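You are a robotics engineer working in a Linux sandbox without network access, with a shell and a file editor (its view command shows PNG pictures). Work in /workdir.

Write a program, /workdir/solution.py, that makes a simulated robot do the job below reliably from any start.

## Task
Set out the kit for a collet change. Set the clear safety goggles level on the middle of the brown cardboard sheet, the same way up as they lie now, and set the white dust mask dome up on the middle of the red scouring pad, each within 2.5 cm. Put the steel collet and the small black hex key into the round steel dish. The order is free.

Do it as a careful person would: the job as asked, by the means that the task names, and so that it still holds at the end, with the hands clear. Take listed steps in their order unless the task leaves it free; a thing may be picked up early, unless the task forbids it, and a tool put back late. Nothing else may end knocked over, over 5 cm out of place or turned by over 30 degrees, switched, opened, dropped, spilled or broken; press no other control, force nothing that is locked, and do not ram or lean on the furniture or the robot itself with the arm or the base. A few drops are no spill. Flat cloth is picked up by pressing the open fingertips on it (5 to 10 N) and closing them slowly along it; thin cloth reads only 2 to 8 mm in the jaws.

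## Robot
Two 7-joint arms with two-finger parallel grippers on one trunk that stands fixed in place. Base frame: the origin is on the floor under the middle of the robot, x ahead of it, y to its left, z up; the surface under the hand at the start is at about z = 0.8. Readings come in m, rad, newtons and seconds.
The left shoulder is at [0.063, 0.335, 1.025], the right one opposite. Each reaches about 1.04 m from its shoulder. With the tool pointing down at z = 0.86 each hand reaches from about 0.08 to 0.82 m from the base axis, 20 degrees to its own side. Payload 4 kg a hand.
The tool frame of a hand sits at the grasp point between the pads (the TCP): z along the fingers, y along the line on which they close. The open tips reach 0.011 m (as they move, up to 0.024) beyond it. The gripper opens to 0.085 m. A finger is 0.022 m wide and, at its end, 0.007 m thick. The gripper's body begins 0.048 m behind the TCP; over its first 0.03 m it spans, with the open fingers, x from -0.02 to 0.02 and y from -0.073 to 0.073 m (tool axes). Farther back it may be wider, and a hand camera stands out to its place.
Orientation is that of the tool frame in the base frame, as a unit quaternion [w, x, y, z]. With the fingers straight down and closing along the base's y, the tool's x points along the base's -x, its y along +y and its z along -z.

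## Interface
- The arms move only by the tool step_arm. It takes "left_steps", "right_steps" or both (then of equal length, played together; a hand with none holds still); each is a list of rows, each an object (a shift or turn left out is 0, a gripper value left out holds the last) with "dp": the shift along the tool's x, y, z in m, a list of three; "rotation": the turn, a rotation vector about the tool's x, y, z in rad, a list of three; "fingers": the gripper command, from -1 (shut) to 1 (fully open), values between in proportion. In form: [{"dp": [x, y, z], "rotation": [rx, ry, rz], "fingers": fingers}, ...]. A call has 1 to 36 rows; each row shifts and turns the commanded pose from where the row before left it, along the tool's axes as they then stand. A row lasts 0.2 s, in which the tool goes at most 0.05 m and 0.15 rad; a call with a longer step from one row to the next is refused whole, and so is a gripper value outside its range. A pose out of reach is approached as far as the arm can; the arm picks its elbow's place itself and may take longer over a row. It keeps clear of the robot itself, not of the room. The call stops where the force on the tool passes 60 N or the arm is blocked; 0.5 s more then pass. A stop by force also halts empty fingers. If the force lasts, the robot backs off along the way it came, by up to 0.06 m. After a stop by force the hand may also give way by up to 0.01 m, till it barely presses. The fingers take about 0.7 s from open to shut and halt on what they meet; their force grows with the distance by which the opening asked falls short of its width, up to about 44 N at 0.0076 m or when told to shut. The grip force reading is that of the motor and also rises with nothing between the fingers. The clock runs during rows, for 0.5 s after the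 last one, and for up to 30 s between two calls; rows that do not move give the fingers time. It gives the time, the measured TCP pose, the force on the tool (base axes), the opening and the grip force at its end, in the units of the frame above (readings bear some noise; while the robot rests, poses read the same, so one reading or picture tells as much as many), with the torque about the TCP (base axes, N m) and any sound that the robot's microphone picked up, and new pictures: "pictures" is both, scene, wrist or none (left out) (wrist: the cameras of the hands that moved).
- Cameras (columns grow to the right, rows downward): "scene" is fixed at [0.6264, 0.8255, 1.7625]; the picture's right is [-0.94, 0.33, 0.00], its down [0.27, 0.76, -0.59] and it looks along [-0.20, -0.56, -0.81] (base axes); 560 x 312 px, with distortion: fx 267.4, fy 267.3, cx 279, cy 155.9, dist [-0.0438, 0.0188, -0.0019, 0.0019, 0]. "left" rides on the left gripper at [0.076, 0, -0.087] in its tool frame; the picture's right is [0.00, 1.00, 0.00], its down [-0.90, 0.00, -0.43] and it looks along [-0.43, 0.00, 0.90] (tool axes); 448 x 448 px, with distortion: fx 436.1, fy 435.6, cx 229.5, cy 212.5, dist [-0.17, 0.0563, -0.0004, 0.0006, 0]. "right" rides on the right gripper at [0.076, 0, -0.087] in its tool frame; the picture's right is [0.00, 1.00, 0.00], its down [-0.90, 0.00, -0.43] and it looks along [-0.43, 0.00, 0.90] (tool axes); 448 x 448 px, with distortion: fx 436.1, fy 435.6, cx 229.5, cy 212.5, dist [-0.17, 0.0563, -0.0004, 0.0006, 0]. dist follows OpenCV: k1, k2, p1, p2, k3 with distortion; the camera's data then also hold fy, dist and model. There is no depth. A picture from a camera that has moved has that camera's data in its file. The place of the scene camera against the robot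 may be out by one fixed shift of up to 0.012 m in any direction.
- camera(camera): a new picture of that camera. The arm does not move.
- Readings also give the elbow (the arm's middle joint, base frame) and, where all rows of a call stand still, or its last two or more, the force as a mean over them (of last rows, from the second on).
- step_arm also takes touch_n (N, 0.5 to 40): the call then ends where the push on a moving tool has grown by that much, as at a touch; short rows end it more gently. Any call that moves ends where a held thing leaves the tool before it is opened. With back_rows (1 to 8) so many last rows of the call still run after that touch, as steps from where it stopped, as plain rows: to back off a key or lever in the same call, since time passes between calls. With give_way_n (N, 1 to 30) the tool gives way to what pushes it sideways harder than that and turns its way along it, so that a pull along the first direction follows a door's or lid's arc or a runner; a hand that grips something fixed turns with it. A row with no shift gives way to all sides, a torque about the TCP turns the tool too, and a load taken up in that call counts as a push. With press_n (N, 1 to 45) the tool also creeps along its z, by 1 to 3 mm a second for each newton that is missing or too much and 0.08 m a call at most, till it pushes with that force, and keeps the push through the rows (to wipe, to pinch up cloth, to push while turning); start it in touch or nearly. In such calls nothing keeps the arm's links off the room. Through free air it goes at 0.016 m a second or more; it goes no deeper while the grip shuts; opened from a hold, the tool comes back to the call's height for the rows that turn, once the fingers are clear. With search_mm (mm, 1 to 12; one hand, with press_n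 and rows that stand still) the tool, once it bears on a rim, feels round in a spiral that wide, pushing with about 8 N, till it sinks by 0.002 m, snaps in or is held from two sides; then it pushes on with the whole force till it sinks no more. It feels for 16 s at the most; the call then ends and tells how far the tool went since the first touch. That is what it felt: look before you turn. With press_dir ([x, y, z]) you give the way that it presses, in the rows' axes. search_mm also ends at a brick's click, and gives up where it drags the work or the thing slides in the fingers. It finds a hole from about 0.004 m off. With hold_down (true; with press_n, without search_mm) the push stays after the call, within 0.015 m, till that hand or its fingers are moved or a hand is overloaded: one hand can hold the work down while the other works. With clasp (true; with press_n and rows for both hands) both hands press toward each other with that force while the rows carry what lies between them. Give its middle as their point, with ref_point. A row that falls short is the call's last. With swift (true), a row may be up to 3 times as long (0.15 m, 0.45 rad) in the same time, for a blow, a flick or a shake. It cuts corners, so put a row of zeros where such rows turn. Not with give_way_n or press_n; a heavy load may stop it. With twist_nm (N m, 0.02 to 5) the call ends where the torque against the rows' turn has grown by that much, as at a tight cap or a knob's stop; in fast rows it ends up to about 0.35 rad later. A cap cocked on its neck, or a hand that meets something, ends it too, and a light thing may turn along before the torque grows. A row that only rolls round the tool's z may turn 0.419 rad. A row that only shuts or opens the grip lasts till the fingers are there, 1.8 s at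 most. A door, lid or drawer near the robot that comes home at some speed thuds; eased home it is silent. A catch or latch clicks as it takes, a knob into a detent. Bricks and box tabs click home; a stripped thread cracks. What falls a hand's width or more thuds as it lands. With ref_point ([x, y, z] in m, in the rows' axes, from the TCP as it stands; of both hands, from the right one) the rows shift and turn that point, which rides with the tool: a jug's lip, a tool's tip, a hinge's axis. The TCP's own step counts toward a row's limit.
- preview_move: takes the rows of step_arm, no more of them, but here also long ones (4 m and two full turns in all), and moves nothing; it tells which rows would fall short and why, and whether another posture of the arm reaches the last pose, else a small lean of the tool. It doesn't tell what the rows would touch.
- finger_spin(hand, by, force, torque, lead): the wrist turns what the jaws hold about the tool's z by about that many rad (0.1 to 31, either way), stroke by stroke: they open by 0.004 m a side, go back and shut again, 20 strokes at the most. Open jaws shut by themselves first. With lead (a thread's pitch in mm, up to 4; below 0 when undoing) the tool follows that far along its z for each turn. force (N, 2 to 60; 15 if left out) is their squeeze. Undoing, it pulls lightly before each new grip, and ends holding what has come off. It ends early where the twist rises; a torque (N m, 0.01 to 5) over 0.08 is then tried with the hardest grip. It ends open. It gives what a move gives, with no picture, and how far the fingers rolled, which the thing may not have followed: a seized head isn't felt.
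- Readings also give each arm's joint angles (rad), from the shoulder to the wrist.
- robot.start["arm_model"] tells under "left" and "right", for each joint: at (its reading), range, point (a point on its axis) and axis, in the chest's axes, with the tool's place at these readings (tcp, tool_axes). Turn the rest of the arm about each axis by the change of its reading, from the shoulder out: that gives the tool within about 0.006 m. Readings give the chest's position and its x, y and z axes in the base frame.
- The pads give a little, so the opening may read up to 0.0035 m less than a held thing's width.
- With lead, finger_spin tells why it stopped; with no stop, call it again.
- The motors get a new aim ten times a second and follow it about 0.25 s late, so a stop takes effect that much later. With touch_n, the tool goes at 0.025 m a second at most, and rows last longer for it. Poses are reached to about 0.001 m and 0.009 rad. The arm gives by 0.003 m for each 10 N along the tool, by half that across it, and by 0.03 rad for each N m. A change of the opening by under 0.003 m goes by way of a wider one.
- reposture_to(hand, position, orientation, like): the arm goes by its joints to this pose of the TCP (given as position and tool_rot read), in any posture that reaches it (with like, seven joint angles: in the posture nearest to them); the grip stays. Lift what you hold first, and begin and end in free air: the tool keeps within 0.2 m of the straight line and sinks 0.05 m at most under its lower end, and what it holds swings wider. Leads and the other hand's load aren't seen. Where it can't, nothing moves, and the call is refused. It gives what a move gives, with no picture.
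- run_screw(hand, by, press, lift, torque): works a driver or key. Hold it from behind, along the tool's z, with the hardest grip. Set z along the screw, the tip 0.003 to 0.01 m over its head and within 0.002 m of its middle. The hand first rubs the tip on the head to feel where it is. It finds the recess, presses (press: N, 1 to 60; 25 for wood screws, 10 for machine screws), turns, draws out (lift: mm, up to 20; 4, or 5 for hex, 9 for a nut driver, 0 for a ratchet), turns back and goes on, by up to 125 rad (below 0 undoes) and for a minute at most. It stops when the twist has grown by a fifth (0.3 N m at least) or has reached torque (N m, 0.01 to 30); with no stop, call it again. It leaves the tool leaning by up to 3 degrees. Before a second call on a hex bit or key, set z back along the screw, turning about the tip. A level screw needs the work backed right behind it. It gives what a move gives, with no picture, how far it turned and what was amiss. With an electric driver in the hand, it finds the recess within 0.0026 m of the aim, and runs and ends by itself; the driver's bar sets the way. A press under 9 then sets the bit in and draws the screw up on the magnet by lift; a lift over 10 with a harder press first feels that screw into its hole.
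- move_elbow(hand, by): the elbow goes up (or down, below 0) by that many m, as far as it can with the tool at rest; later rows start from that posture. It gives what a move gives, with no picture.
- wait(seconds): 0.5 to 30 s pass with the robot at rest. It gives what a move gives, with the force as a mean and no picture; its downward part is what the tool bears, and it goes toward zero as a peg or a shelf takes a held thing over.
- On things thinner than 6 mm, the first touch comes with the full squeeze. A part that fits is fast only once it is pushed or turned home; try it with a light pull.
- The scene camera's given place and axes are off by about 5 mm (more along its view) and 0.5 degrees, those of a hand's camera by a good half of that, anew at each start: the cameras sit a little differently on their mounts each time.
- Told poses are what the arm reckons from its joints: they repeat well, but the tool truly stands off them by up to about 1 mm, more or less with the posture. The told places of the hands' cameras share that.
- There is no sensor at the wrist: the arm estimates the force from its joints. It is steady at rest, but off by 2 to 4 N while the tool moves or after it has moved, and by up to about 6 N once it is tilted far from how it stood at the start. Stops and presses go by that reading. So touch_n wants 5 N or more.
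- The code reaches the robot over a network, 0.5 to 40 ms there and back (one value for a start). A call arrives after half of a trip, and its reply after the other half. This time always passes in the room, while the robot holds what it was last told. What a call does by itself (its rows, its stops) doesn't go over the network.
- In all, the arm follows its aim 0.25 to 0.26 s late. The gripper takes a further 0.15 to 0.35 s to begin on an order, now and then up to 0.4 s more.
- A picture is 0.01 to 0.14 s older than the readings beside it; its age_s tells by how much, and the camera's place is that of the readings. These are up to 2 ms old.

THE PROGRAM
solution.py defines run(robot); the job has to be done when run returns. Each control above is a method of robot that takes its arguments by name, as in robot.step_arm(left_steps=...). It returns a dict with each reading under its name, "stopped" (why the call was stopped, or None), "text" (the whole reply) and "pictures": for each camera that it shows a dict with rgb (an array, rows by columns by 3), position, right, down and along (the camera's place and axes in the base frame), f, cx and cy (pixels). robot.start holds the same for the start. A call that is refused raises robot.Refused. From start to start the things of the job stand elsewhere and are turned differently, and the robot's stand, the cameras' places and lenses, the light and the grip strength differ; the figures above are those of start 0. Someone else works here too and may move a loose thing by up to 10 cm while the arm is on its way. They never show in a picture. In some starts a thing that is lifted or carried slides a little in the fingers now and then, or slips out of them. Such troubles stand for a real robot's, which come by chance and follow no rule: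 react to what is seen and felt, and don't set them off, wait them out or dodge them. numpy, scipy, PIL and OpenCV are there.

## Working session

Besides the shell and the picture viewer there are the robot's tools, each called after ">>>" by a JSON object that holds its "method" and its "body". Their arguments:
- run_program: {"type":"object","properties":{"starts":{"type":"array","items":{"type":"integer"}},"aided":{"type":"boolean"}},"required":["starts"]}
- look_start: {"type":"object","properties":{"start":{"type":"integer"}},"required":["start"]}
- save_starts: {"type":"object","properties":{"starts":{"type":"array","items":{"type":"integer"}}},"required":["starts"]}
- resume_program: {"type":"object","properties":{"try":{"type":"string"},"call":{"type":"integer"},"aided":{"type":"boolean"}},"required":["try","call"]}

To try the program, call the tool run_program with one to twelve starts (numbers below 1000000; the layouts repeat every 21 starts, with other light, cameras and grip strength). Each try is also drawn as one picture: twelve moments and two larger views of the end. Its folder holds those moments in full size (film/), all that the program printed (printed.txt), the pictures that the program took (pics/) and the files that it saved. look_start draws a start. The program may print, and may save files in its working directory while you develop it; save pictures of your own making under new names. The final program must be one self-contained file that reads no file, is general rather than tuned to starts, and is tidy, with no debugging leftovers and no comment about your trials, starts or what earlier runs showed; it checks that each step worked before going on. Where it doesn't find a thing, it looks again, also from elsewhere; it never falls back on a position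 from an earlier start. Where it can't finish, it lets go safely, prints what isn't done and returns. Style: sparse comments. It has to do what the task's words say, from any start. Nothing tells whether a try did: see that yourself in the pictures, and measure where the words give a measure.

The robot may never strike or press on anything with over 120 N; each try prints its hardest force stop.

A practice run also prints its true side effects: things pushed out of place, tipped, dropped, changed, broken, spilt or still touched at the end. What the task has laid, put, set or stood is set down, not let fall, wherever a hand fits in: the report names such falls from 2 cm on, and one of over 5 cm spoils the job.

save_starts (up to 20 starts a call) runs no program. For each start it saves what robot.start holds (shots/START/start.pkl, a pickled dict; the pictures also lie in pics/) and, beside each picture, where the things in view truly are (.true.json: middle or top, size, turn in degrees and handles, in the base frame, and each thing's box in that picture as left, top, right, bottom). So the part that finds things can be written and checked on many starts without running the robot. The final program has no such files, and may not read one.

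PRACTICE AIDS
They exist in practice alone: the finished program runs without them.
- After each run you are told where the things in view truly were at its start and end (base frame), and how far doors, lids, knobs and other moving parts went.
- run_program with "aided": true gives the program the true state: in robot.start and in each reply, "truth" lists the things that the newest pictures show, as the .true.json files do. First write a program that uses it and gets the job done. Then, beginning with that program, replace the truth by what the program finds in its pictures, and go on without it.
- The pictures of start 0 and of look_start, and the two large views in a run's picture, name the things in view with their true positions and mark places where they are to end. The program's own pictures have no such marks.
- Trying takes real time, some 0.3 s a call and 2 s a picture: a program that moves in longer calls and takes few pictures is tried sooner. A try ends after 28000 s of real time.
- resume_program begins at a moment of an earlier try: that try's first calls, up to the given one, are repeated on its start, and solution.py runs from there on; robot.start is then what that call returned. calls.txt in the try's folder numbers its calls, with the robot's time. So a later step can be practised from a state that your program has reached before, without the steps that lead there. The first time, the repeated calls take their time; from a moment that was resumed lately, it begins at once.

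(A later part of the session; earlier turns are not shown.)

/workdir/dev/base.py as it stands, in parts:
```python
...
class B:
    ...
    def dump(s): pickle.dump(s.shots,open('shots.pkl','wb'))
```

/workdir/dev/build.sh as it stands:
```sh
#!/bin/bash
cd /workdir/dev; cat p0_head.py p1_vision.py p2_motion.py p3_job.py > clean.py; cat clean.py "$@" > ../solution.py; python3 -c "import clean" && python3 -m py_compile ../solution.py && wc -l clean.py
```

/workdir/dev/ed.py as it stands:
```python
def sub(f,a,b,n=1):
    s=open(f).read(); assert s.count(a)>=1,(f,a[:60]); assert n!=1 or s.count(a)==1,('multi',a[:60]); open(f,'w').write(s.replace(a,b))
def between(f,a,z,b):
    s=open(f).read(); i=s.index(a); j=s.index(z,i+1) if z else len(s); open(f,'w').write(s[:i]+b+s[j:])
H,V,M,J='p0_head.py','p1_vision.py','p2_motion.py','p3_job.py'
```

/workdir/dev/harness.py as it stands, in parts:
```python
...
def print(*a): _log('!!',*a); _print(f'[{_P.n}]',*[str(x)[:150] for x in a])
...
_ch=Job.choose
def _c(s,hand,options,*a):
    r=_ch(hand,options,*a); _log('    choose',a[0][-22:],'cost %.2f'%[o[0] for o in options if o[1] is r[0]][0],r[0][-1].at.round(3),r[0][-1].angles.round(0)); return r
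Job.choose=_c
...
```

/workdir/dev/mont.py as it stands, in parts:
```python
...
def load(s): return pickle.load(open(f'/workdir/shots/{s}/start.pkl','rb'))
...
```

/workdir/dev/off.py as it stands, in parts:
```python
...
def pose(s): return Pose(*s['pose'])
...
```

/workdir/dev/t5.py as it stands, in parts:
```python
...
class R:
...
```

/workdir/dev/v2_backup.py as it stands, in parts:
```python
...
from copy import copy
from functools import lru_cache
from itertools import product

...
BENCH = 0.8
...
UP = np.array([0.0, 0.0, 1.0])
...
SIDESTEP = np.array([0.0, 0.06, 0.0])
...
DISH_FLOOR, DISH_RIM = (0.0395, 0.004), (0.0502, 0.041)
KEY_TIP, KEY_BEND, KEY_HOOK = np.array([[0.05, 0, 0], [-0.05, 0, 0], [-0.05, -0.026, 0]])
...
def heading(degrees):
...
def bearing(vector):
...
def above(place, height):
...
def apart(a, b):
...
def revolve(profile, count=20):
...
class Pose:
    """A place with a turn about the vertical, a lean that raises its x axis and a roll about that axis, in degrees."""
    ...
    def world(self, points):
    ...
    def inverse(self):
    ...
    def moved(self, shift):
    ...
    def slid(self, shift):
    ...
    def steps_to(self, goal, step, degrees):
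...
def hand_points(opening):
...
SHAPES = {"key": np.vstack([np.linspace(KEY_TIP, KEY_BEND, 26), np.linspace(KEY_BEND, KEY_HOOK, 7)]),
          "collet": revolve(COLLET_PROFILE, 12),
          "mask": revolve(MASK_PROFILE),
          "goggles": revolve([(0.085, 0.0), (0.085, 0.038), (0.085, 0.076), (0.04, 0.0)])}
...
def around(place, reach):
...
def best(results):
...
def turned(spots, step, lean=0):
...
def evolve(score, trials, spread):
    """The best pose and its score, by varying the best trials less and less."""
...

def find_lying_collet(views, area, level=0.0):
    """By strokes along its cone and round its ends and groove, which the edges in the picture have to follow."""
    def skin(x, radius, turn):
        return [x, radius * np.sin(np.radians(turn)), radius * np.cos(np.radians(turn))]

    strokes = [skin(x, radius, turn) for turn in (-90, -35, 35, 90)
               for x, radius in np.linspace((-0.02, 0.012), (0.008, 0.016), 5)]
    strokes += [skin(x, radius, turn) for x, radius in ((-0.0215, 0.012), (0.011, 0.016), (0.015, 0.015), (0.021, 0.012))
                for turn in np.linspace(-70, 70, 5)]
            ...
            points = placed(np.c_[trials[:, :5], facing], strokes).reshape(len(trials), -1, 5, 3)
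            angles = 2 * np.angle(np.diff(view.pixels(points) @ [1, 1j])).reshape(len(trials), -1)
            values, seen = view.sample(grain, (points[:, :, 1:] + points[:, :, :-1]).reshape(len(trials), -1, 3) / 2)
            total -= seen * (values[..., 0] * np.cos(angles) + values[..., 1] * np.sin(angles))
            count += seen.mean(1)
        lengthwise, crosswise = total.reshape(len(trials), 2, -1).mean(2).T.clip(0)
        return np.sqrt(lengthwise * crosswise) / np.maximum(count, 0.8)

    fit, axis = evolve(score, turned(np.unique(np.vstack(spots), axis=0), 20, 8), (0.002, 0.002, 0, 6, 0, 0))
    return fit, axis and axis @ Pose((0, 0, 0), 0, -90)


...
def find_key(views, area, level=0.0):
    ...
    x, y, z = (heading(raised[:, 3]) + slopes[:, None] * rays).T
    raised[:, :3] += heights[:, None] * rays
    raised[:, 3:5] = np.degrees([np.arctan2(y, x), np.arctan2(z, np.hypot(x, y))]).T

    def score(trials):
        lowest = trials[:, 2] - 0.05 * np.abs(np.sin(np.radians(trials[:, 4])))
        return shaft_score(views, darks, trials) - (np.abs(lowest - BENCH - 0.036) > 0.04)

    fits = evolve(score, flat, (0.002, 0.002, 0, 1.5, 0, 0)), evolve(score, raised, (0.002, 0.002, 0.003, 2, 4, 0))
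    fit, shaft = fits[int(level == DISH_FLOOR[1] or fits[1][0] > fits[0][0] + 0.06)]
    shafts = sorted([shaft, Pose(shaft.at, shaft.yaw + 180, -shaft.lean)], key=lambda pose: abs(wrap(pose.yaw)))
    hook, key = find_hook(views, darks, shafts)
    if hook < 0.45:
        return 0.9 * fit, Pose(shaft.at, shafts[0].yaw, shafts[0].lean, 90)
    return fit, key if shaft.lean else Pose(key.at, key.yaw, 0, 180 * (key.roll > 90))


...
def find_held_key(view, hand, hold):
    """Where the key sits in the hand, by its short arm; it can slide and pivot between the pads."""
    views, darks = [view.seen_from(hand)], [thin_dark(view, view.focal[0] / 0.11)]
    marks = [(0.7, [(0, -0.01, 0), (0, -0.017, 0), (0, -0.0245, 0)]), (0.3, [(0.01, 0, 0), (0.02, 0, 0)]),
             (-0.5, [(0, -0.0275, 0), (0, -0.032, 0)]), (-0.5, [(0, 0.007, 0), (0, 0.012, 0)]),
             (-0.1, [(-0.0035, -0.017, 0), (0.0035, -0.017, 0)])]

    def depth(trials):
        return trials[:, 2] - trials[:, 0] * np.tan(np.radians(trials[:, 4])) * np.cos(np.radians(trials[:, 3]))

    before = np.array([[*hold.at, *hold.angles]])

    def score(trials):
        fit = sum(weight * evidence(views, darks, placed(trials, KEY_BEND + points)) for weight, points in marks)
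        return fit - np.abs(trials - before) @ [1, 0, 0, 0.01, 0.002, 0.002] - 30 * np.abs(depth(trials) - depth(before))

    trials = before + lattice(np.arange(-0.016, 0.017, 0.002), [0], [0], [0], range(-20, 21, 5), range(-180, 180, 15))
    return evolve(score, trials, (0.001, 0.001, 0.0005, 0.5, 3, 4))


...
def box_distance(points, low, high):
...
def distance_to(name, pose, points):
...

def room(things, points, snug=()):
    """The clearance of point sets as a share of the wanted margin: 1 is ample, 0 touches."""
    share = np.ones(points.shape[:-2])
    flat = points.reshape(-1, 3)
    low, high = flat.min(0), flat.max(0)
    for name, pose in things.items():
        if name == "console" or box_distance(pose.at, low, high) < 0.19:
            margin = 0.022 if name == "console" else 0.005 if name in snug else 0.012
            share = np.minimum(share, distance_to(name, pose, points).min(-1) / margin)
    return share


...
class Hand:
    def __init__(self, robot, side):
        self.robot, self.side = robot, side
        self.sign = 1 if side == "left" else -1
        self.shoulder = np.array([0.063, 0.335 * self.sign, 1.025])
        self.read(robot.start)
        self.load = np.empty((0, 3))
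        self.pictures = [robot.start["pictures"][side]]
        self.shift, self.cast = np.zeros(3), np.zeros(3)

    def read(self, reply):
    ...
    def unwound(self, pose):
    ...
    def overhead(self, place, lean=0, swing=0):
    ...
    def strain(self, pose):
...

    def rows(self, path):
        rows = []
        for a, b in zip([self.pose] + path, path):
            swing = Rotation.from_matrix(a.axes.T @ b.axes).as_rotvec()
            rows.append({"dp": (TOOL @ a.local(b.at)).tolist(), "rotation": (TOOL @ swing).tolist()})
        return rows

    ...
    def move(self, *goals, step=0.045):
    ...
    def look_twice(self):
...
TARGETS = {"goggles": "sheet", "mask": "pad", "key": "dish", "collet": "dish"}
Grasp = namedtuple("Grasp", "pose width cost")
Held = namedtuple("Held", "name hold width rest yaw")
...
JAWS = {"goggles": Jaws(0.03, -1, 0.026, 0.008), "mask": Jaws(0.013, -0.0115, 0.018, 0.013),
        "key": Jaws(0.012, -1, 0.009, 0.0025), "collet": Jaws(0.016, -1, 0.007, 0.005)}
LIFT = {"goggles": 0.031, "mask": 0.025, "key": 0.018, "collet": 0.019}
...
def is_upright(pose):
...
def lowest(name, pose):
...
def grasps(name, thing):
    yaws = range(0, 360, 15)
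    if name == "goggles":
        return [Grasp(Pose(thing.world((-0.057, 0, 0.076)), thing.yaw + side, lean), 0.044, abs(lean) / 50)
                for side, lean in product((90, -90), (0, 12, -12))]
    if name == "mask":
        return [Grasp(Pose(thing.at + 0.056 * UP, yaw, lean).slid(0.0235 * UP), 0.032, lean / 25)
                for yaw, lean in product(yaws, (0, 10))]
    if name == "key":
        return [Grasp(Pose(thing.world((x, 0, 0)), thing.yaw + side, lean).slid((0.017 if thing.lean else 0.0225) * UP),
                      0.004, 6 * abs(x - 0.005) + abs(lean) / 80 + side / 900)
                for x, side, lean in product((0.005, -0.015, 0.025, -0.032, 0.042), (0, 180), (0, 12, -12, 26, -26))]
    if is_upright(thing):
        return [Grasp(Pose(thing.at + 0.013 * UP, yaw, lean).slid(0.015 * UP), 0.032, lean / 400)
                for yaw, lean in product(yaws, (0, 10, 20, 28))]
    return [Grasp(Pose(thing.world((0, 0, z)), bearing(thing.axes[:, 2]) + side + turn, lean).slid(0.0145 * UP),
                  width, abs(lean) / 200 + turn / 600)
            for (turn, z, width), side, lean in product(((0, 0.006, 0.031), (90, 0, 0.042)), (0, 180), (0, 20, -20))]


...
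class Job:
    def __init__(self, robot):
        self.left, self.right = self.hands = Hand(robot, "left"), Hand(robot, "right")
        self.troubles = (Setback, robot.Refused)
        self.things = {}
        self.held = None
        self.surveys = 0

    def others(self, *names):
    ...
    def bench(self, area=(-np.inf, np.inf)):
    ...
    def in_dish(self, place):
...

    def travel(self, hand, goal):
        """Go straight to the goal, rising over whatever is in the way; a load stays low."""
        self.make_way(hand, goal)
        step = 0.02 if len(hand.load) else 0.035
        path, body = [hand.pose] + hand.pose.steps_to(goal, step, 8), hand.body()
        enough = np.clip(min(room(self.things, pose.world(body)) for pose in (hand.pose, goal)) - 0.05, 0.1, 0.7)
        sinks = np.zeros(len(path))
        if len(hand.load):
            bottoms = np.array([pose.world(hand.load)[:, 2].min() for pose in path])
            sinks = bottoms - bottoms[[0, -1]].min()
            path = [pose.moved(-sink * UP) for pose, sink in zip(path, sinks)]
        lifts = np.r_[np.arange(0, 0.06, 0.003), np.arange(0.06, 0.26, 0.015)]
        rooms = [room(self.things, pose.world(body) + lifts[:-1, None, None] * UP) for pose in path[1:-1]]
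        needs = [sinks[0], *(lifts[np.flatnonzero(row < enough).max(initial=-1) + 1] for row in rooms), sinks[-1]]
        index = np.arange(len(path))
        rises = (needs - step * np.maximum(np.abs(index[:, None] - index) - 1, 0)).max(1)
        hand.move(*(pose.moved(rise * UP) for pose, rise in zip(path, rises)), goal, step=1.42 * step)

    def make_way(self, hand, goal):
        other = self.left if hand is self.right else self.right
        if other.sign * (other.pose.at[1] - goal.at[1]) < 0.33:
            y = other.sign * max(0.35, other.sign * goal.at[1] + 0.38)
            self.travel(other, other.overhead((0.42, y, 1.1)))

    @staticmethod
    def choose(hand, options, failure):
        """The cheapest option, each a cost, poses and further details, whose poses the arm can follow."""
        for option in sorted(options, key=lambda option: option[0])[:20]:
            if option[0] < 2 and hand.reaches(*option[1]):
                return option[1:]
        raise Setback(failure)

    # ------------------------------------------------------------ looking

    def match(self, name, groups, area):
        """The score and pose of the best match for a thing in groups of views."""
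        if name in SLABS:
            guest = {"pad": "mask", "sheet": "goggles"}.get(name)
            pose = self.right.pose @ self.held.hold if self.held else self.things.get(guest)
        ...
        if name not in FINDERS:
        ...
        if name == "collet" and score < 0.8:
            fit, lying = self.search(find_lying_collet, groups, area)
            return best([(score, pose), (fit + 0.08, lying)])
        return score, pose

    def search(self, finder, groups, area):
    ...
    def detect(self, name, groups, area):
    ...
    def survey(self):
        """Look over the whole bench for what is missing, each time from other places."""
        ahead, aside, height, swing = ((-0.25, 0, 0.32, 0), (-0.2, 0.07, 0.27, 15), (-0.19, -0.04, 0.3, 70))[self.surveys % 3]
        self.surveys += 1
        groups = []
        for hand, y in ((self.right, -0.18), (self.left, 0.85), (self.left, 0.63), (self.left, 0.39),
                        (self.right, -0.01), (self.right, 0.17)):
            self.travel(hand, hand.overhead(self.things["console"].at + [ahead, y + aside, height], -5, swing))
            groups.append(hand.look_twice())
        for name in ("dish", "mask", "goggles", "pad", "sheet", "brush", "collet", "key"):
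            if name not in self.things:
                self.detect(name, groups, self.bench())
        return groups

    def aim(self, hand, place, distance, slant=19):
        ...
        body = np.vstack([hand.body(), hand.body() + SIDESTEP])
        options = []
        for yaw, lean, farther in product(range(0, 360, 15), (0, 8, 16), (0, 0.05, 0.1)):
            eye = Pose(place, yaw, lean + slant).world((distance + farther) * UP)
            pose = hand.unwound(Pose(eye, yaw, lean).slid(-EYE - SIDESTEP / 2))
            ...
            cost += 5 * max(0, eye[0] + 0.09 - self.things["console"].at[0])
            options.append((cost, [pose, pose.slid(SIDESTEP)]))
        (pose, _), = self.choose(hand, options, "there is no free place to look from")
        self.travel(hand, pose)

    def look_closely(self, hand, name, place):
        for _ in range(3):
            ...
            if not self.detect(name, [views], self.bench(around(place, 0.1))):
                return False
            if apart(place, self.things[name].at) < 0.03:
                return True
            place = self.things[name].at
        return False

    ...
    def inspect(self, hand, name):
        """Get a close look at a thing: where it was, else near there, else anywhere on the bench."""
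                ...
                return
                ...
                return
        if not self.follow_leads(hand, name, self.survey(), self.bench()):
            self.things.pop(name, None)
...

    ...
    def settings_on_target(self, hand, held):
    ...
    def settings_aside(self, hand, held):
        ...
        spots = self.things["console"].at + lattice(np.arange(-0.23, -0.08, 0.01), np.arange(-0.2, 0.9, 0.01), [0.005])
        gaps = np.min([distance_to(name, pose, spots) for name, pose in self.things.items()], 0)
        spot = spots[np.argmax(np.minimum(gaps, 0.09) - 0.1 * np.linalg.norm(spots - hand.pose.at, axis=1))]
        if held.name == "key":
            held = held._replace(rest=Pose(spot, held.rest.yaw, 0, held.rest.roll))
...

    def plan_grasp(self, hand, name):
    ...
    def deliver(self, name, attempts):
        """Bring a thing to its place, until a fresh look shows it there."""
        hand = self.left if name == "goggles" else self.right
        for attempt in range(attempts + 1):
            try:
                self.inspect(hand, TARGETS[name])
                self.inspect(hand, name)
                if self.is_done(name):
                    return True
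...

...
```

```bash
cd /workdir/dev && cat > e2.py <<'E'
from ed import *
sub(J,'''        return [Grasp(Pose(thing.world((x, 0, 0)), thing.yaw + side, lean).slid((0.017 if thing.lean else 0.0225) * UP),
                      0.004, 6 * abs(x - 0.005) + abs(lean) / 80 + side / 900)
                for x, side, lean in product((0.005, -0.015, 0.025, -0.032, 0.042), (0, 180), (0, 12, -12, 26, -26))]
''','''        spots = [((x, 0, 0), 0, 6 * abs(x - 0.005)) for x in (0.005, -0.015, 0.025, -0.032, 0.042)]
        spots += [((0.051, 0, 0), 0, 0.8), ((-0.05, -0.019, 0), 90, 0.9)]
        height = 0.017 if thing.lean else 0.0225
        return [Grasp(Pose(thing.world(spot), thing.yaw + turn + side, lean).slid(height * UP), 0.004,
                      cost + abs(lean) / 80 + side / 900)
                for (spot, turn, cost), side, lean in product(spots, (0, 180), (0, 12, -12, 26, -26))
                if not turn or thing.roll % 180 == 0]
''')
sub(J,'''    return [Grasp(Pose(thing.world((0, 0, z)), bearing(thing.axes[:, 2]) + side + turn, lean).slid(0.0145 * UP),
                  width, abs(lean) / 200 + turn / 600)
            for (turn, z, width), side, lean in product(((0, 0.006, 0.031), (90, 0, 0.042)), (0, 180), (0, 20, -20))]
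''','''    spots = [(0.006, 0, 0.031), (0, 90, 0.042)]
    return [Grasp(Pose(thing.world(z * UP), bearing(thing.axes[:, 2]) + turn + side, lean).slid((x, 0, 0.0145)), width,
                  abs(lean) / 200 + turn / 600 + 60 * abs(x))
            for (z, turn, width), side, lean, x in product(spots, (0, 180), (0, 20, -20), (0, 0.006, -0.006))]
''')
sub(M,'''def room(things''','''def clearance(things, points):
    return np.min([distance_to(name, pose, points) for name, pose in things.items()], 0)


def room(things''')
sub(J,'''        gaps = np.min([distance_to(name, pose, spots) for name, pose in self.things.items()], 0)
        spot = spots[np.argmax(np.minimum(gaps, 0.09) - 0.1 * np.linalg.norm(spots - hand.pose.at, axis=1))]
''','''        gaps = np.minimum(clearance(self.things, spots), 0.09)
        spot = spots[np.argmax(gaps - 0.1 * np.linalg.norm(spots - hand.pose.at, axis=1))]
''')
between(J,'    def travel(','    def make_way','''    def route(self, hand, start, goal, step):
        """Poses along the straight way that rise over whatever is in it; a load stays low."""
        path, body = [start] + start.steps_to(goal, step, 8), hand.body()
        enough = np.clip(min(room(self.things, pose.world(body)) for pose in (start, goal)) - 0.05, 0.1, 0.7)
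        bottoms = np.array([hand.load_height(pose) for pose in path])
        sinks = bottoms - bottoms[[0, -1]].min()
        path = [pose.moved(-sink * UP) for pose, sink in zip(path, sinks)]
        lifts = np.r_[np.arange(0, 0.06, 0.003), np.arange(0.06, 0.26, 0.015)]
        rooms = [room(self.things, pose.world(body) + lifts[:-1, None, None] * UP) for pose in path[1:-1]]
        needs = [sinks[0], *(lifts[np.flatnonzero(row < enough).max(initial=-1) + 1] for row in rooms), sinks[-1]]
        index = np.arange(len(path))
        rises = (needs - step * np.maximum(np.abs(index[:, None] - index) - 1, 0)).max(1)
        return [pose.moved(rise * UP) for pose, rise in zip(path, rises)]

    def detour(self, hand, goal):
        """The stops that keep a load low and over free bench, with room for the hand to turn."""
        body, things = hand.body(), self.others("pad", "sheet")
        low = goal.moved((hand.load_height(hand.pose) - hand.load_height(goal)) * UP)
        ways = [[goal]]
        for x, y, _ in goal.at + 0.11 * heading(np.arange(0, 360, 20)):
            turn = [Pose((x, y, pose.at[2]), *pose.angles) for pose in (hand.pose, low)]
            if all(room(self.things, pose.world(body)) > 0.6 for pose in turn):
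                ways.append(turn + [goal])

        def hazard(stops):
            path = [pose.moved(-hand.load_height(pose) * UP) for pose in hand.path(stops, 0.02, 15)]
            fallen = np.array([pose.world(hand.load) for pose in path])
            cramped = np.clip(1 - clearance(things, fallen).min(1) / 0.025, 0, 1)
            off_bench = box_distance(fallen.mean(1)[:, :2], *self.bench()) > -0.03
            blocked = room(things, np.array([pose.world(body) for pose in path]) + hand.load_height(goal) * UP) < 0.3
            return (0.2 + cramped + 2 * off_bench + 5 * blocked).sum() / 500

        return self.choose(hand, [(hazard(stops), stops) for stops in ways], "there is no way to carry the load")[0]

    def travel(self, hand, goal):
        self.make_way(hand, goal)
        stops, step = (self.detour(hand, goal), 0.02) if len(hand.load) else ([goal], 0.035)
        legs = [self.route(hand, a, b, step) for a, b in zip([hand.pose] + stops, stops)]
        hand.move(*sum(legs, []), goal, step=1.42 * step)

''')
sub(M,'''    def rows(self''','''    def load_height(self, pose):
        return pose.world(self.load)[:, 2].min() - BENCH if len(self.load) else 0.0

    def rows(self''')
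E
python3 e2.py && ./build.sh && cat > t10.py <<'E'
# Monte Carlo: drops along the carrying way
from t5 import *
rng=np.random.default_rng(1)
def setup(k):
    j=Job(R(load(0))); j.things=things(k); return j
def carry(j,n):
    h=j.left if n=='goggles' else j.right
    (st,g),w=j.plan_grasp(h,n); th=j.things.pop(n); held=Held(n,g.inverse()@th,w,th,g.yaw); j.carry(h,held); h.pose=g.moved((LIFT[n]-min(lowest(n,th),0))*UP)
    (ov,d),=j.choose(h,j.settings_on_target(h,held),'no set'); t=time.time(); stops=j.detour(h,ov); t=time.time()-t
    path=sum([j.route(h,a,b,0.02) for a,b in zip([h.pose]+stops,stops)],[]); hs=[h.load_height(p) for p in path]
    j.held=None; h.load=np.empty((0,3)); return [p@held.hold for p in path],hs,d@held.hold,len(stops),t
def feasible(j,n,th):
    T=j.others(n,'pad','sheet'); o=[]
    for g,w,c in grasps(n,th):
        body=hand_points(w+JAWS[n].approach)
        if room(T,np.vstack([p.world(body) for p in (g,g.slid(.032*UP),g.moved(.02*UP))]))>.15 and j.right.strain(j.right.unwound(g))<1: o.append(c)
    return min(o) if o else None
def fall(j,n,p):
    at=p.at+rng.normal(size=3)*(0.008 if n=='key' else 0.015)
    th=Pose(above(at,.002),p.yaw+rng.normal()*15,0,180*(abs(p.roll)>90)) if n=='key' else Pose(above(at,.021)) if rng.random()<.4 else Pose(above(at,.015),rng.uniform(0,360),-82)
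    T=j.others(n,'pad','sheet','key')
    for _ in range(60):
        P=th.world(SHAPES[n]); pen=lambda s: np.minimum(clearance(T,P+s),0).sum()
        if j.in_dish(th.at): return None
        if pen(0)>-1e-4 and not (n=='key' and (np.hypot(*(P-T['dish'].at)[:,:2].T)<.039).any()): return th
        near=min(T,key=lambda m: distance_to(m,T[m],P).min()); d=np.array([-1,0,0.]) if near=='console' else (th.at-T[near].at)*[1,1,0]
        th=th.moved(d/np.linalg.norm(d)*.002)
if __name__=='__main__':
  for k in map(int,sys.argv[1:]):
    j=setup(k); o=[]
    for n in TARGETS:
        try: path,hs,end,ns,t=carry(j,n)
        except Setback as e: o.append(n+' FAIL '+str(e)); j.held=None; j.right.load=np.empty((0,3)); continue
        s='%s%s n%d h%.0f t%.1f'%(n[0],'*'*(ns>1),len(path),max(hs)*1000,t)
        if n in('key','collet'):
            r=[feasible(j,n,th) for th in (fall(j,n,path[rng.integers(len(path))]) for _ in range(30)) if th]
            s+=' none %d odd %d/%d'%(sum(x is None for x in r),sum(x is not None and x>.35 for x in r),len(r))
        j.things[n]=end; o.append(s)
    print(k,' | '.join(o),flush=True)
E
(python3 t10.py 0 1 2 3 4 5 6 7 8 9 10 > /tmp/a.txt 2>&1 & python3 t10.py 11 12 13 14 15 16 17 18 19 20 > /tmp/b.txt 2>&1; wait); cat /tmp/a.txt /tmp/b.txt
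```

```text
1176 clean.py
0 g n20 h32 t0.2 | m n9 h27 t0.1 | k n13 h56 t0.0 none 0 odd 0/27 | c n15 h52 t0.1 none 1 odd 0/24
1 g n16 h32 t0.2 | m n10 h27 t0.1 | k n13 h56 t0.0 none 0 odd 0/24 | c* n14 h55 t0.1 none 5 odd 2/21
2 g n17 h32 t0.2 | m n14 h27 t0.2 | k n12 h56 t0.0 none 0 odd 3/21 | c n15 h124 t0.1 none 2 odd 3/25
3 g n19 h32 t0.2 | m n10 h27 t0.2 | k* n20 h56 t0.1 none 0 odd 1/24 | c n13 h52 t0.1 none 8 odd 4/27
4 g n15 h32 t0.2 | m n10 h27 t0.1 | k n13 h56 t0.0 none 3 odd 0/27 | c n10 h52 t0.0 none 4 odd 3/24
5 g n21 h32 t0.2 | m n13 h27 t0.2 | k n14 h56 t0.0 none 1 odd 1/21 | c* n27 h52 t0.1 none 0 odd 1/27
6 g n14 h32 t0.2 | m n12 h27 t0.2 | k n18 h56 t0.0 none 0 odd 0/24 | c n15 h52 t0.1 none 4 odd 2/24
7 g n14 h32 t0.2 | m n10 h27 t0.1 | k n19 h56 t0.0 none 0 odd 0/29 | c n8 h52 t0.1 none 8 odd 2/27
8 g n19 h32 t0.2 | m n10 h27 t0.2 | k n13 h56 t0.0 none 0 odd 0/23 | c n16 h52 t0.1 none 3 odd 1/27
9 g n16 h32 t0.2 | m* n17 h27 t0.2 | k n15 h56 t0.0 none 4 odd 0/27 | c n21 h52 t0.1 none 2 odd 1/25
10 g n22 h32 t0.3 | m* n16 h27 t0.2 | k n11 h56 t0.2 none 0 odd 0/26 | c n15 h49 t0.3 none 0 odd 1/25
11 g n19 h32 t0.2 | m n11 h27 t0.2 | k n13 h56 t0.0 none 0 odd 0/27 | c n15 h52 t0.1 none 0 odd 1/24
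12 g n14 h32 t0.2 | m n11 h27 t0.2 | k n12 h56 t0.0 none 0 odd 2/23 | c* n16 h49 t0.1 none 3 odd 0/24
13 g n16 h32 t0.2 | m n10 h27 t0.1 | k n13 h56 t0.1 none 1 odd 0/25 | c* n52 h52 t0.1 none 3 odd 3/29
14 g n14 h32 t0.2 | m n10 h27 t0.2 | k* n14 h56 t0.0 none 0 odd 0/24 | c* n22 h52 t0.1 none 0 odd 1/27
15 g n15 h32 t0.2 | m* n19 h27 t0.2 | k n11 h56 t0.0 none 0 odd 1/26 | c n13 h58 t0.1 none 2 odd 2/24
16 g n15 h32 t0.2 | m n10 h27 t0.2 | k n8 h56 t0.1 none 0 odd 2/23 | c n8 h52 t0.1 none 4 odd 3/19
17 g n15 h32 t0.2 | m n10 h27 t0.2 | k* n41 h56 t0.1 none 2 odd 1/30 | c* n24 h49 t0.1 none 4 odd 0/28
18 g n20 h32 t0.2 | m n10 h27 t0.1 | k n13 h56 t0.0 none 1 odd 0/29 | c* n56 h52 t0.1 none 0 odd 0/29
19 g n14 h32 t0.2 | m n10 h27 t0.2 | k n11 h56 t0.1 none 0 odd 0/28 | c* n18 h52 t0.1 none 3 odd 0/27
20 g n14 h32 t0.2 | m n11 h27 t0.2 | k* n23 h56 t0.1 none 1 odd 0/29 | c n8 h49 t0.1 none 2 odd 4/22
```

```bash
cd /workdir/dev && cat > t11.py <<'E'
from t10 import *
j=setup(int(sys.argv[1]))
ch=Job.choose
def c(s,h,o,f):
    if 'carry' in f and s.held.name=='collet':
        print('from',h.pose.at,h.pose.angles)
        for x in o: print('%.1f'%(x[0]*500),[(p.at,p.angles.round()) for p in x[1][-2:]])
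    return ch(h,o,f)
Job.choose=c
for n in TARGETS:
    path,hs,end,ns,t=carry(j,n); j.things[n]=end
print(np.array(hs)); print({n:p.at for n,p in j.things.items()})
E
python3 t11.py 2 | sed 's/array//g'; python3 t11.py 18 | sed 's/array//g'
```

```text
from [ 0.577 -0.108  0.868] [-45.   0.   0.]
7.0 [(([ 0.556, -0.368,  0.898]), ([-45.,  -0.,   0.]))]
7.1 [(([ 0.537, -0.26 ,  0.868]), ([-45.,  -0.,   0.])), (([ 0.556, -0.368,  0.898]), ([-45.,  -0.,   0.]))]
7.5 [(([ 0.501, -0.273,  0.868]), ([-45.,  -0.,   0.])), (([ 0.556, -0.368,  0.898]), ([-45.,  -0.,   0.]))]
14.9 [(([ 0.472, -0.439,  0.868]), ([-45.,  -0.,   0.])), (([ 0.556, -0.368,  0.898]), ([-45.,  -0.,   0.]))]
16.3 [(([ 0.501, -0.463,  0.868]), ([-45.,  -0.,   0.])), (([ 0.556, -0.368,  0.898]), ([-45.,  -0.,   0.]))]
[0.019 0.024 0.044 0.064 0.084 0.104 0.124 0.124 0.124 0.124 0.109 0.089 0.069 0.052 0.049]
{'dish': ([ 0.565, -0.371,  0.8  ]), 'pad': ([0.418, 0.114, 0.8  ]), 'sheet': ([0.453, 0.596, 0.8  ]), 'brush': ([ 0.445, -0.356,  0.8  ]), 'console': ([ 0.636, -0.235,  0.8  ]), 'goggles': ([0.453, 0.596, 0.805]), 'mask': ([0.418, 0.114, 0.809]), 'key': ([ 0.578, -0.385,  0.832]), 'collet': ([ 0.556, -0.368,  0.825])}
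from [ 0.586 -0.063  0.866] [-270.   28.    0.]
73.6 [(([ 0.628, -0.393,  0.896]), ([-15.,  28.,   0.]))]
56.9 [(([ 0.573, -0.298,  0.866]), ([-15.,  28.,   0.])), (([ 0.628, -0.393,  0.896]), ([-15.,  28.,   0.]))]
42.6 [(([ 0.544, -0.322,  0.866]), ([-15.,  28.,   0.])), (([ 0.628, -0.393,  0.896]), ([-15.,  28.,   0.]))]
29.8 [(([ 0.525, -0.356,  0.866]), ([-15.,  28.,   0.])), (([ 0.628, -0.393,  0.896]), ([-15.,  28.,   0.]))]
55.4 [(([ 0.544, -0.464,  0.866]), ([-15.,  28.,   0.])), (([ 0.628, -0.393,  0.896]), ([-15.,  28.,   0.]))]
[0.019 0.019 0.019 0.019 0.019 0.019 0.019 0.019 0.019 0.019 0.019 0.019 0.019 0.019 0.019 0.019 0.019 0.019 0.019 0.022 0.025 0.037 0.037 0.04  0.043 0.043 0.043 0.043 0.043 0.043 0.043 0.043 0.043
 0.043 0.043 0.043 0.043 0.043 0.043 0.043 0.043 0.043 0.043 0.043 0.04  0.037 0.037 0.025 0.022 0.032 0.052 0.052 0.052 0.052 0.049 0.049]
{'dish': ([ 0.626, -0.395,  0.8  ]), 'pad': ([0.485, 0.052, 0.8  ]), 'sheet': ([0.497, 0.593, 0.8  ]), 'brush': ([ 0.495, -0.417,  0.8  ]), 'console': ([ 0.686, -0.285,  0.8  ]), 'goggles': ([0.497, 0.593, 0.805]), 'mask': ([0.485, 0.052, 0.809]), 'key': ([ 0.616, -0.38 ,  0.829]), 'collet': ([ 0.635, -0.395,  0.825])}
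```

```bash
cd /workdir/dev && cat > e3.py <<'E'
from ed import *
sub(J,'''        for x, y, _ in goal.at + 0.11 * heading(np.arange(0, 360, 20)):
''','''        for x, y, _ in goal.at + revolve([(0.11, 0), (0.18, 0)], 16):
''')
sub(J,"2 * off_bench + 5 * blocked).sum() / 500","2 * off_bench + 15 * blocked).sum() / 1000")
sub(J,'''    spots = [(0.006, 0, 0.031), (0, 90, 0.042)]
    return [Grasp(Pose(thing.world(z * UP), bearing(thing.axes[:, 2]) + turn + side, lean).slid((x, 0, 0.0145)), width,
                  abs(lean) / 200 + turn / 600 + 60 * abs(x))
            for (z, turn, width), side, lean, x in product(spots, (0, 180), (0, 20, -20), (0, 0.006, -0.006))]
''','''    spots = [(0.006, 0, 0.031), (0, 90, 0.042)]
    yaw = bearing(thing.axes[:, 2])
    return [Grasp(Pose(thing.world(z * UP), yaw + turn + side + skew, lean).slid((x, 0, 0.0145)), width,
                  abs(lean) / 200 + turn / 600 + 60 * abs(x) + abs(skew) / 40)
            for (z, turn, width), side, skew, lean, x
            in product(spots, (0, 180), (0, 20, -20), (0, 22, -22), (0, 0.006, -0.006))]
''')
E
python3 e3.py && ./build.sh && cat > t12.py <<'E'
from t10 import *
import pickle,os
if not os.path.exists('/tmp/falls.pkl'):
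    F=[]
    for k in range(21):
        j=setup(k)
        for n in TARGETS:
            path,hs,end,ns,t=carry(j,n)
            if max(hs)>.0565: print(k,n,max(hs))
            if n in('key','collet'):
                for _ in range(30):
                    th=fall(j,n,path[rng.integers(len(path))])
                    if th: F.append((k,n,(th.at,*th.angles),{m:(p.at,*p.angles) for m,p in j.things.items()}))
            j.things[n]=end
    pickle.dump(F,open('/tmp/falls.pkl','wb'))
F=pickle.load(open('/tmp/falls.pkl','rb')); j=setup(0); c={'key':[0,0],'collet':[0,0]}
for k,n,th,T in F:
    th=Pose(*th); j.things={m:Pose(*p) for m,p in T.items()}; c[n][1]+=1
    g={m:distance_to(m,p,th.world(SHAPES[n])).min() for m,p in j.others('pad','sheet').items()}
    if min(g.values())<.04 and feasible(j,n,th) is None:
        c[n][0]+=1; print(k,n,'up' if is_upright(th) else 'lying %d'%(th.yaw%180),{m:round(v*1000) for m,v in g.items() if v<.06})
print(c)
E
rm -f /tmp/falls.pkl; time python3 t12.py
```

```text
1178 clean.py
2 collet 0.124
15 collet 0.05799999999999983
0 collet lying 55 {'dish': 1, 'console': 54, 'key': 4}
1 collet lying 146 {'dish': 0, 'console': 36, 'key': 8}
3 key up {'dish': 1}
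3 collet lying 163 {'dish': 1, 'brush': 19, 'key': 42}
3 collet up {'dish': 4, 'brush': 12, 'key': 49}
3 collet lying 19 {'dish': 17, 'brush': 9, 'key': 54}
3 collet up {'dish': 2, 'brush': 19, 'key': 44}
4 key up {'dish': 1, 'brush': 37, 'console': 40}
4 key up {'dish': 1, 'brush': 57, 'console': 35}
4 key up {'dish': 1, 'brush': 36, 'console': 42}
4 collet lying 33 {'dish': 0, 'console': 53, 'key': -1}
6 collet lying 70 {'dish': 2, 'console': 16, 'key': 16}
6 collet lying 161 {'console': 2}
7 collet lying 95 {'dish': 16, 'console': 28, 'key': 56}
7 collet up {'dish': 4, 'console': 0, 'key': 56}
7 collet up {'dish': 1, 'console': 12, 'key': 46}
7 collet lying 176 {'dish': 15, 'console': 9, 'key': 51}
7 collet lying 55 {'dish': 0, 'console': 33, 'key': 25}
7 collet lying 73 {'dish': 6, 'console': 21, 'key': 48}
8 collet lying 103 {'dish': 0, 'console': 11, 'key': 9}
8 collet lying 5 {'dish': 6, 'console': 31, 'key': 20}
9 key up {'dish': 10, 'brush': 38, 'console': 52}
9 key up {'dish': 3, 'brush': 36, 'console': 46}
9 key up {'dish': 1, 'brush': 47, 'console': 38}
9 key up {'dish': 3, 'brush': 40, 'console': 43}
9 collet lying 92 {'dish': 0, 'console': 56, 'key': 3}
13 collet up {'dish': 1, 'console': 1, 'key': 55}
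15 key up {'dish': 11, 'brush': 17}
15 collet lying 38 {'dish': 1, 'brush': 24, 'key': 8}
17 key up {'dish': 1, 'brush': 48}
18 key up {'dish': 7, 'brush': 47}
18 collet up {'dish': 0, 'console': 41, 'key': -1}
20 collet lying 142 {'dish': 1, 'console': 35, 'key': 12}
20 collet up {'dish': 1, 'console': 26, 'key': 18}
20 collet lying 147 {'dish': 2, 'console': 21, 'key': 13}
20 collet lying 74 {'dish': 19, 'console': 34, 'key': 33}
{'key': [11, 548], 'collet': [25, 535]}
real	4m9.802s
user	4m5.320s
sys	0m4.611s
```

```bash
cd /workdir/dev && cat > e4.py <<'E'
from ed import *
between(J,'        rooms = [room(self.things, pose.world(body) + lifts','        index = np','''        rooms = np.array([room(self.things, pose.world(body) + lifts[:, None, None] * UP) for pose in path])
        lacks = np.maximum.accumulate(np.clip(1 - rooms[:, ::-1] / enough, 0, 2), 1)[:, ::-1]
        needs = lifts[np.argmin(lifts + (0.4 if len(hand.load) else 4) * lacks ** 2, 1)]
        needs[[0, -1]] = sinks[[0, -1]]
''')
# ---- each hand searches its own part of the bench
sub(M,'''        self.read(robot.start)
''','''        self.range = self.shoulder[:2] - (0, 0.55), self.shoulder[:2] + (0.8, 0.55)
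        self.read(robot.start)
''')
sub(J,'''        ahead, aside, height, swing = ((-0.25, 0, 0.32, 0), (-0.2, 0.07, 0.27, 15), (-0.19, -0.04, 0.3, 70))[self.surveys % 3]
        self.surveys += 1
        groups = []
        for hand, y in ((self.right, -0.18), (self.left, 0.85), (self.left, 0.63), (self.left, 0.39),
                        (self.right, -0.01), (self.right, 0.17)):
            self.travel(hand, hand.overhead(self.things["console"].at + [ahead, y + aside, height], -5, swing))
            groups.append(hand.look_twice())
        for name in ("dish", "mask", "goggles", "pad", "sheet", "brush", "collet", "key"):
            if name not in self.things:
                self.detect(name, groups, self.bench())
        return groups
''','''        ahead, aside, height, swing = next(self.vantages)
        groups = []
        for hand, y in ((self.right, -0.18), (self.left, 0.85), (self.left, 0.63), (self.left, 0.39),
                        (self.right, -0.01), (self.right, 0.17)):
            self.travel(hand, hand.overhead(self.things["console"].at + [ahead, y + aside, height], -5, swing))
            groups.append(hand.look_twice())
        for name in ("dish", "mask", "goggles", "pad", "sheet", "brush", "collet", "key"):
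            if name not in self.things:
                self.detect(name, groups, self.bench(self.hand_for(name).range))
        return groups
''')
sub(J,'''        self.surveys = 0
''','''        self.vantages = cycle([(-0.25, 0, 0.32, 0), (-0.2, 0.07, 0.27, 15), (-0.19, -0.04, 0.3, 70)])
        self.random, self.variety = np.random.default_rng(0), 0.0

    def hand_for(self, name):
        return self.left if name in ("goggles", "sheet") else self.right
''')
sub(H,'import product','import cycle, product')
sub(J,'self.survey(), self.bench()):','self.survey(), self.bench(hand.range)):')
sub(J,'''    @staticmethod
    def choose(hand, options, failure):
        """The cheapest option, each a cost, poses and further details, whose poses the arm can follow."""
        for option in sorted(options, key=lambda option: option[0])[:20]:
''','''    def choose(self, hand, options, failure):
        """The cheapest option, each a cost, poses and further details, whose poses the arm can follow."""
        for option in sorted(options, key=lambda option: option[0] + self.variety * self.random.random())[:20]:
''')
sub(J,'''        hand = self.left if name == "goggles" else self.right
        for attempt in range(attempts + 1):
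            try:
                self.inspect(hand, TARGETS[name])
                self.inspect(hand, name)
''','''        hand, target = self.hand_for(name), TARGETS[name]
        for attempt in range(attempts + 1):
            self.variety = 0.15 if attempt > 1 else 0.0
            try:
                for thing in (target, name) if target == "dish" else (name, target):
                    self.inspect(hand, thing)
''')
sub(J,'''        options = []
        for yaw, lean, farther in product(range(0, 360, 15), (0, 8, 16), (0, 0.05, 0.1)):
''','''        screens = {name: self.things[name] for name in ("dish", "brush") if name in self.things}
        options = []
        for yaw, lean, farther in product(range(0, 360, 15), (0, 8, 16), (0, 0.05, 0.1)):
''')
sub(J,'''            options.append((cost, [pose, pose.slid(SIDESTEP)]))
''','''            cost += 0.6 * (1 - room(screens, np.linspace(above(place, 0.015), eye)).clip(0))
            options.append((cost, [pose, pose.slid(SIDESTEP)]))
''')
# ---- lying collet
sub(V,'def find_lying_collet(views, area, level=0.0):','def find_lying_collet(views, area, level=0.0, is_free=None):')
sub(V,'''    fit, axis = evolve(score, turned(np.unique(np.vstack(spots), axis=0), 20, 8), (0.002, 0.002, 0, 6, 0, 0))
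''','''    spots = np.unique(np.vstack(spots), axis=0)
    fit, axis = evolve(score, turned(spots[is_free(spots)] if is_free else spots, 20, 8), (0.002, 0.002, 0, 6, 0, 0))
''')
sub(J,'''            fit, lying = self.search(find_lying_collet, groups, area)
            return best([(score, pose), (fit + 0.08, lying)])
''','''            solids = self.others("collet", "key", "pad", "sheet")
            finder = partial(find_lying_collet, is_free=lambda spots: clearance(solids, spots) > 0.007)
            fit, lying = self.search(finder, groups, area)
            if score < max(0.68, fit + 0.08):
                return best([(score, pose), (fit + 0.16, lying)])
''')
sub(H,'import lru_cache','import lru_cache, partial')
sub(J,'''                return False
            if apart(place, self.things[name].at) < 0.03:
''','''                return False
            if len(views) > 1 and "brush" in self.things and apart(place, self.things["brush"].at) < 0.07:
                self.detect("brush", [views], around(self.things["brush"].at, 0.03))
            if apart(place, self.things[name].at) < 0.03:
''')
sub('harness.py','r=_ch(hand,options,*a)','r=_ch(s,hand,options,*a)')
sub('t11.py','ch(h,o,f)','ch(s,h,o,f)')
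E
python3 e4.py && ./build.sh && python3 t11.py 2 | tail -2 | head -1; grep -n "find_key\|find_held\|TRUE four\|!!" ../runs/014_start12/log.txt | sed -E 's/ +/ /g' | cut -c1-190 | head -32
```

```text
1192 clean.py
[0.019 0.019 0.019 0.019 0.019 0.019 0.019 0.019 0.019 0.032 0.052 0.052 0.052 0.052 0.049]
55: find_key key 0.78 (([ 0.359, -0.476, 0.802]), ([463., 0., 0.])) ERR [1.1 1.4 0. ] 0.6 
56: find_key key 0.29 (([0.616, 0.436, 0.802]), ([84., 0., 90.])) ERR [245.4 911.4 -11.8] -18.4 
57: find_key key 0.50 (([0.615, 0.201, 0.802]), ([88., 0., 90.])) ERR [244.8 676.3 -11.8] -13.6 
58: find_key key 0.62 (([ 0.625, -0.024, 0.802]), ([276., 0., 180.])) ERR [266.2 454. 0. ] 174.0 
59: find_key key 0.78 (([ 0.36 , -0.475, 0.802]), ([462., 0., 0.])) ERR [1.8 2.9 0. ] 0.2 
60: find_key key 0.58 (([ 0.622, -0.008, 0.802]), ([276., 0., 90.])) ERR [251.5 468.8 -11.8] 174.2 
87:!! the left hand INJECTED drop of goggles
155:!! the right hand INJECTED drop of mask
234: find_key key 0.82 (([ 0.36 , -0.477, 0.802]), ([463., 0., 0.])) ERR [1.4 0.9 0. ] 0.7 
235: find_key key 0.40 (([0.62 , 0.542, 0.802]), ([83., 0., 0.])) ERR [ 261.9 1015.3 0. ] -18.7 
236: find_key key 0.50 (([0.612, 0.269, 0.802]), ([266., 0., 0.])) ERR [230.8 746.7 0. ] 164.2 
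237: find_key key 0.66 (([0.344, 0.221, 0.871]), ([270., -4., 66.])) ERR [-30.9 698.7 58.2] 167.6 
238: find_key key 0.47 (([ 0.61 , -0.355, 0.825]), ([-63., -36., 90.])) ERR [236.4 127.7 14.1] -164.6 
239: find_key key 0.71 (([ 0.621, -0.009, 0.802]), ([278., 0., 180.])) ERR [262.4 470.1 0. ] 175.9 
240: find_key key 0.82 (([ 0.36 , -0.477, 0.802]), ([463., 0., 0.])) ERR [1.4 0.9 0. ] 0.7 
241: find_key key 0.40 (([0.62 , 0.542, 0.802]), ([83., 0., 0.])) ERR [ 261.9 1015.3 0. ] -18.7 
242: find_key key 0.50 (([0.612, 0.269, 0.802]), ([266., 0., 0.])) ERR [230.8 746.7 0. ] 164.2 
243: find_key key 0.66 (([0.344, 0.221, 0.871]), ([270., -4., 66.])) ERR [-30.9 698.7 58.2] 167.6 
244: find_key key 0.47 (([ 0.61 , -0.355, 0.825]), ([-63., -36., 90.])) ERR [236.4 127.7 14.1] -164.6 
245: find_key key 0.71 (([ 0.621, -0.009, 0.802]), ([278., 0., 180.])) ERR [262.4 470.1 0. ] 175.9 
251: find_key key 0.87 (([ 0.358, -0.478, 0.796]), ([103., 0., -9.])) ERR [-0.6 -0.4 -3.9] 1.0 
259:!! the fingers met something over the key
273: find_key key 0.90 (([ 0.357, -0.476, 0.802]), ([463., 0., 0.])) ERR [-0.8 1.7 0. ] 0.8 
284: TRUE four millimetre hex key [0.371, -0.476, 0.802] -> [0.37, -0.475, 0.82] yaw 102.0 tilt 0 [0.818, 0.822]
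286: find_held_key key 0.97 (([-0.004, -0.001, -0.022]), ([-0., 0., -0.])) ERR [0.2 1.5 0.2] 0.7 (([-0.004, 0. , -0.022]), ([-0., 0., 0.]))
289: TRUE four millimetre hex key [0.37, -0.475, 0.82] -> [0.51, -0.425, 0.857] yaw 86.0 tilt 10 [0.847, 0.868]
291: TRUE four millimetre hex key [0.51, -0.425, 0.857] -> [0.494, -0.418, 0.802] yaw 125.0 tilt 0 [0.8, 0.804]
294:!! the right hand INJECTED drop of key
309: find_key key 0.94 (([ 0.483, -0.424, 0.802]), ([486., 0., 0.])) ERR [-0.6 -0.1 0. ] 1.2 
321: TRUE four millimetre hex key [0.495, -0.417, 0.802] -> [0.495, -0.417, 0.821] yaw 126.0 tilt 0 [0.819, 0.823]
323: find_held_key key 0.57 (([-0.026, -0. , -0.021]), ([-0., -1., 82.])) ERR [-18.7 7.1 -12.8] -0.0 (([-0.042, -0. , -0.021]), ([-0., -0., -0.]))
327: TRUE four millimetre hex key [0.495, -0.417, 0.821] -> [0.52, -0.416, 0.879] yaw 124.0 tilt 2 [0.875, 0.882]
```

```bash
cd /workdir && for r in runs/01[1-4]_*; do grep -H "find_held" $r/log.txt; done | sed -E 's/ +/ /g; s#runs/0##; s#_start#.#; s#/log.txt: find_held_key key##; s/\(\(//g; s/\)\)//g; s/\), \(//g; s/, / /g; s/\. / /g; s/\.\]/]/g; s/([[ -])0\./\1./g' | awk '$2<0.9' | cut -c1-150
```

```text
11.1 .46 [-.03  -.002 -.034][ 0 17 -260] ERR [ 17.4 9.4 -14 ] .8 [-.042 -.001 -.034][ 0 12 -180]
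11.1 .43 [-.03  -.002 -.032][ 1 14 -261] ERR [11.7 19.3 -6.1] .5 [-.042 -.001 -.034][ 0 12 -180]
11.3 .58 [-.01  -.001 -.022][ 0 -6 113] ERR [-7.1 5 2.3] .6 [-.004 0  -.023][ 0 -0 90]
11.3 .54 [-.003 0  -.022][ 3 -8 99] ERR [-.9 3 .5] 2.6 [-.01  -.001 -.022][ 0 -6 113]
11.6 .89 [-.006 0  -.022][-0 -4 -0] ERR [-1.6 0 .1] -.5 [-.004 .001 -.022][-0 0 -0]
14.0 .45 [-.026 .001 -.022][ -0 -1 -280] ERR [ 21.1 -2.4 -11.7] .4 [-.042 0  -.022][ 0 -0 -180]
14.12 .57 [-.026 -0  -.021][-0 -1 82] ERR [-18.7 7.1 -12.8] -.0 [-.042 -0  -.021][-0 -0 -0]
14.12 .51 [-.026 0  -.02 ][ -0 -3 -84] ERR [-7.7 20.3 13.6] -.4 [-.043 0  -.022][-0 0 0]
14.12 .62 [-.025 -0  -.021][-1 -1 82] ERR [-12.4 19.3 -4.9] -.7 [-.043 0  -.022][-0 0 0]
14.12 .83 [-.025 -.001 -.021][-2 -3 82] ERR [-9.7 18.9 -8.4] -2.0 [-.025 -0  -.021][-1 -1 82]
14.7 .72 [-.004 -.002 -.014][ -2 -36 85] ERR [ 3.6 -1 -.1] -1.7 [-.005 -0  -.015][ 0 -20 93]
14.7 .73 [-.005 -.001 -.014][ 0 -41 87] ERR [ 5 -2.9 -1.1] -.1 [-.004 -0  -.015][ 0 -20 93]
14.7 .67 [-.005 -.001 -.016][ -2 -11 83] ERR [ 2.2 1.3 -1.9] -1.5 [-.005 0  -.016][ 0 -9 96]
14.7 .74 [-.005 -.001 -.014][ -3 -31 84] ERR [ 1.8 -3.7 2.1] -9.6 [-.005 -.001 -.016][ -2 -11 83]
14.7 .74 [-.005 -.002 -.014][ -5 -27 83] ERR [ .5 -5 -.2] -4.6 [-.005 -.001 -.014][ -3 -31 84]
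14.7 .53 [-.001 0  -.023][179 -9 90] ERR [-33.8 19.9 -29.5] 32.1 [ .005 0  -.023][180 0 0]
```

```bash
cd /workdir/dev && cat > e5.py <<'E'
from ed import *
between(V,'    fits = evolve(score, flat','    shafts = sorted','''    fit, shaft = evolve(score, flat, (0.002, 0.002, 0, 1.5, 0, 0))
    propped_fit, propped = evolve(score, raised, (0.002, 0.002, 0.003, 2, 4, 0))
    if level == DISH_FLOOR[1] or propped_fit > fit + 0.06:
        fit, shaft = propped_fit, propped
    if shaft.world([KEY_TIP, KEY_BEND])[:, 2].max() < BENCH + level + 0.012:
        shaft = Pose(above(shaft.at, level + 0.002), shaft.yaw)
''')
sub(V,'''    """Where the key sits in the hand, by its short arm; it can slide and pivot between the pads."""
''','''    """Where the key sits in the hand, by its short arm; it can slide and pivot between the pads."""
    if not -0.072 < hold.world(KEY_BEND)[0] < 0.06:
        return 0.0, hold
''')
sub(V,'''    return evolve(score, trials, (0.001, 0.001, 0.0005, 0.5, 3, 4))
''','''    fit, found = evolve(score, trials, (0.001, 0.001, 0.0005, 0.5, 3, 4))
    hangs_down = abs(found.axes[1, 1]) < 0.45
    return fit, Pose(hold.at, hold.yaw, hold.lean, 90) if hangs_down else found
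''')
E
python3 e5.py && ./build.sh harness.py x3.py
```

```text
1200 clean.py
```

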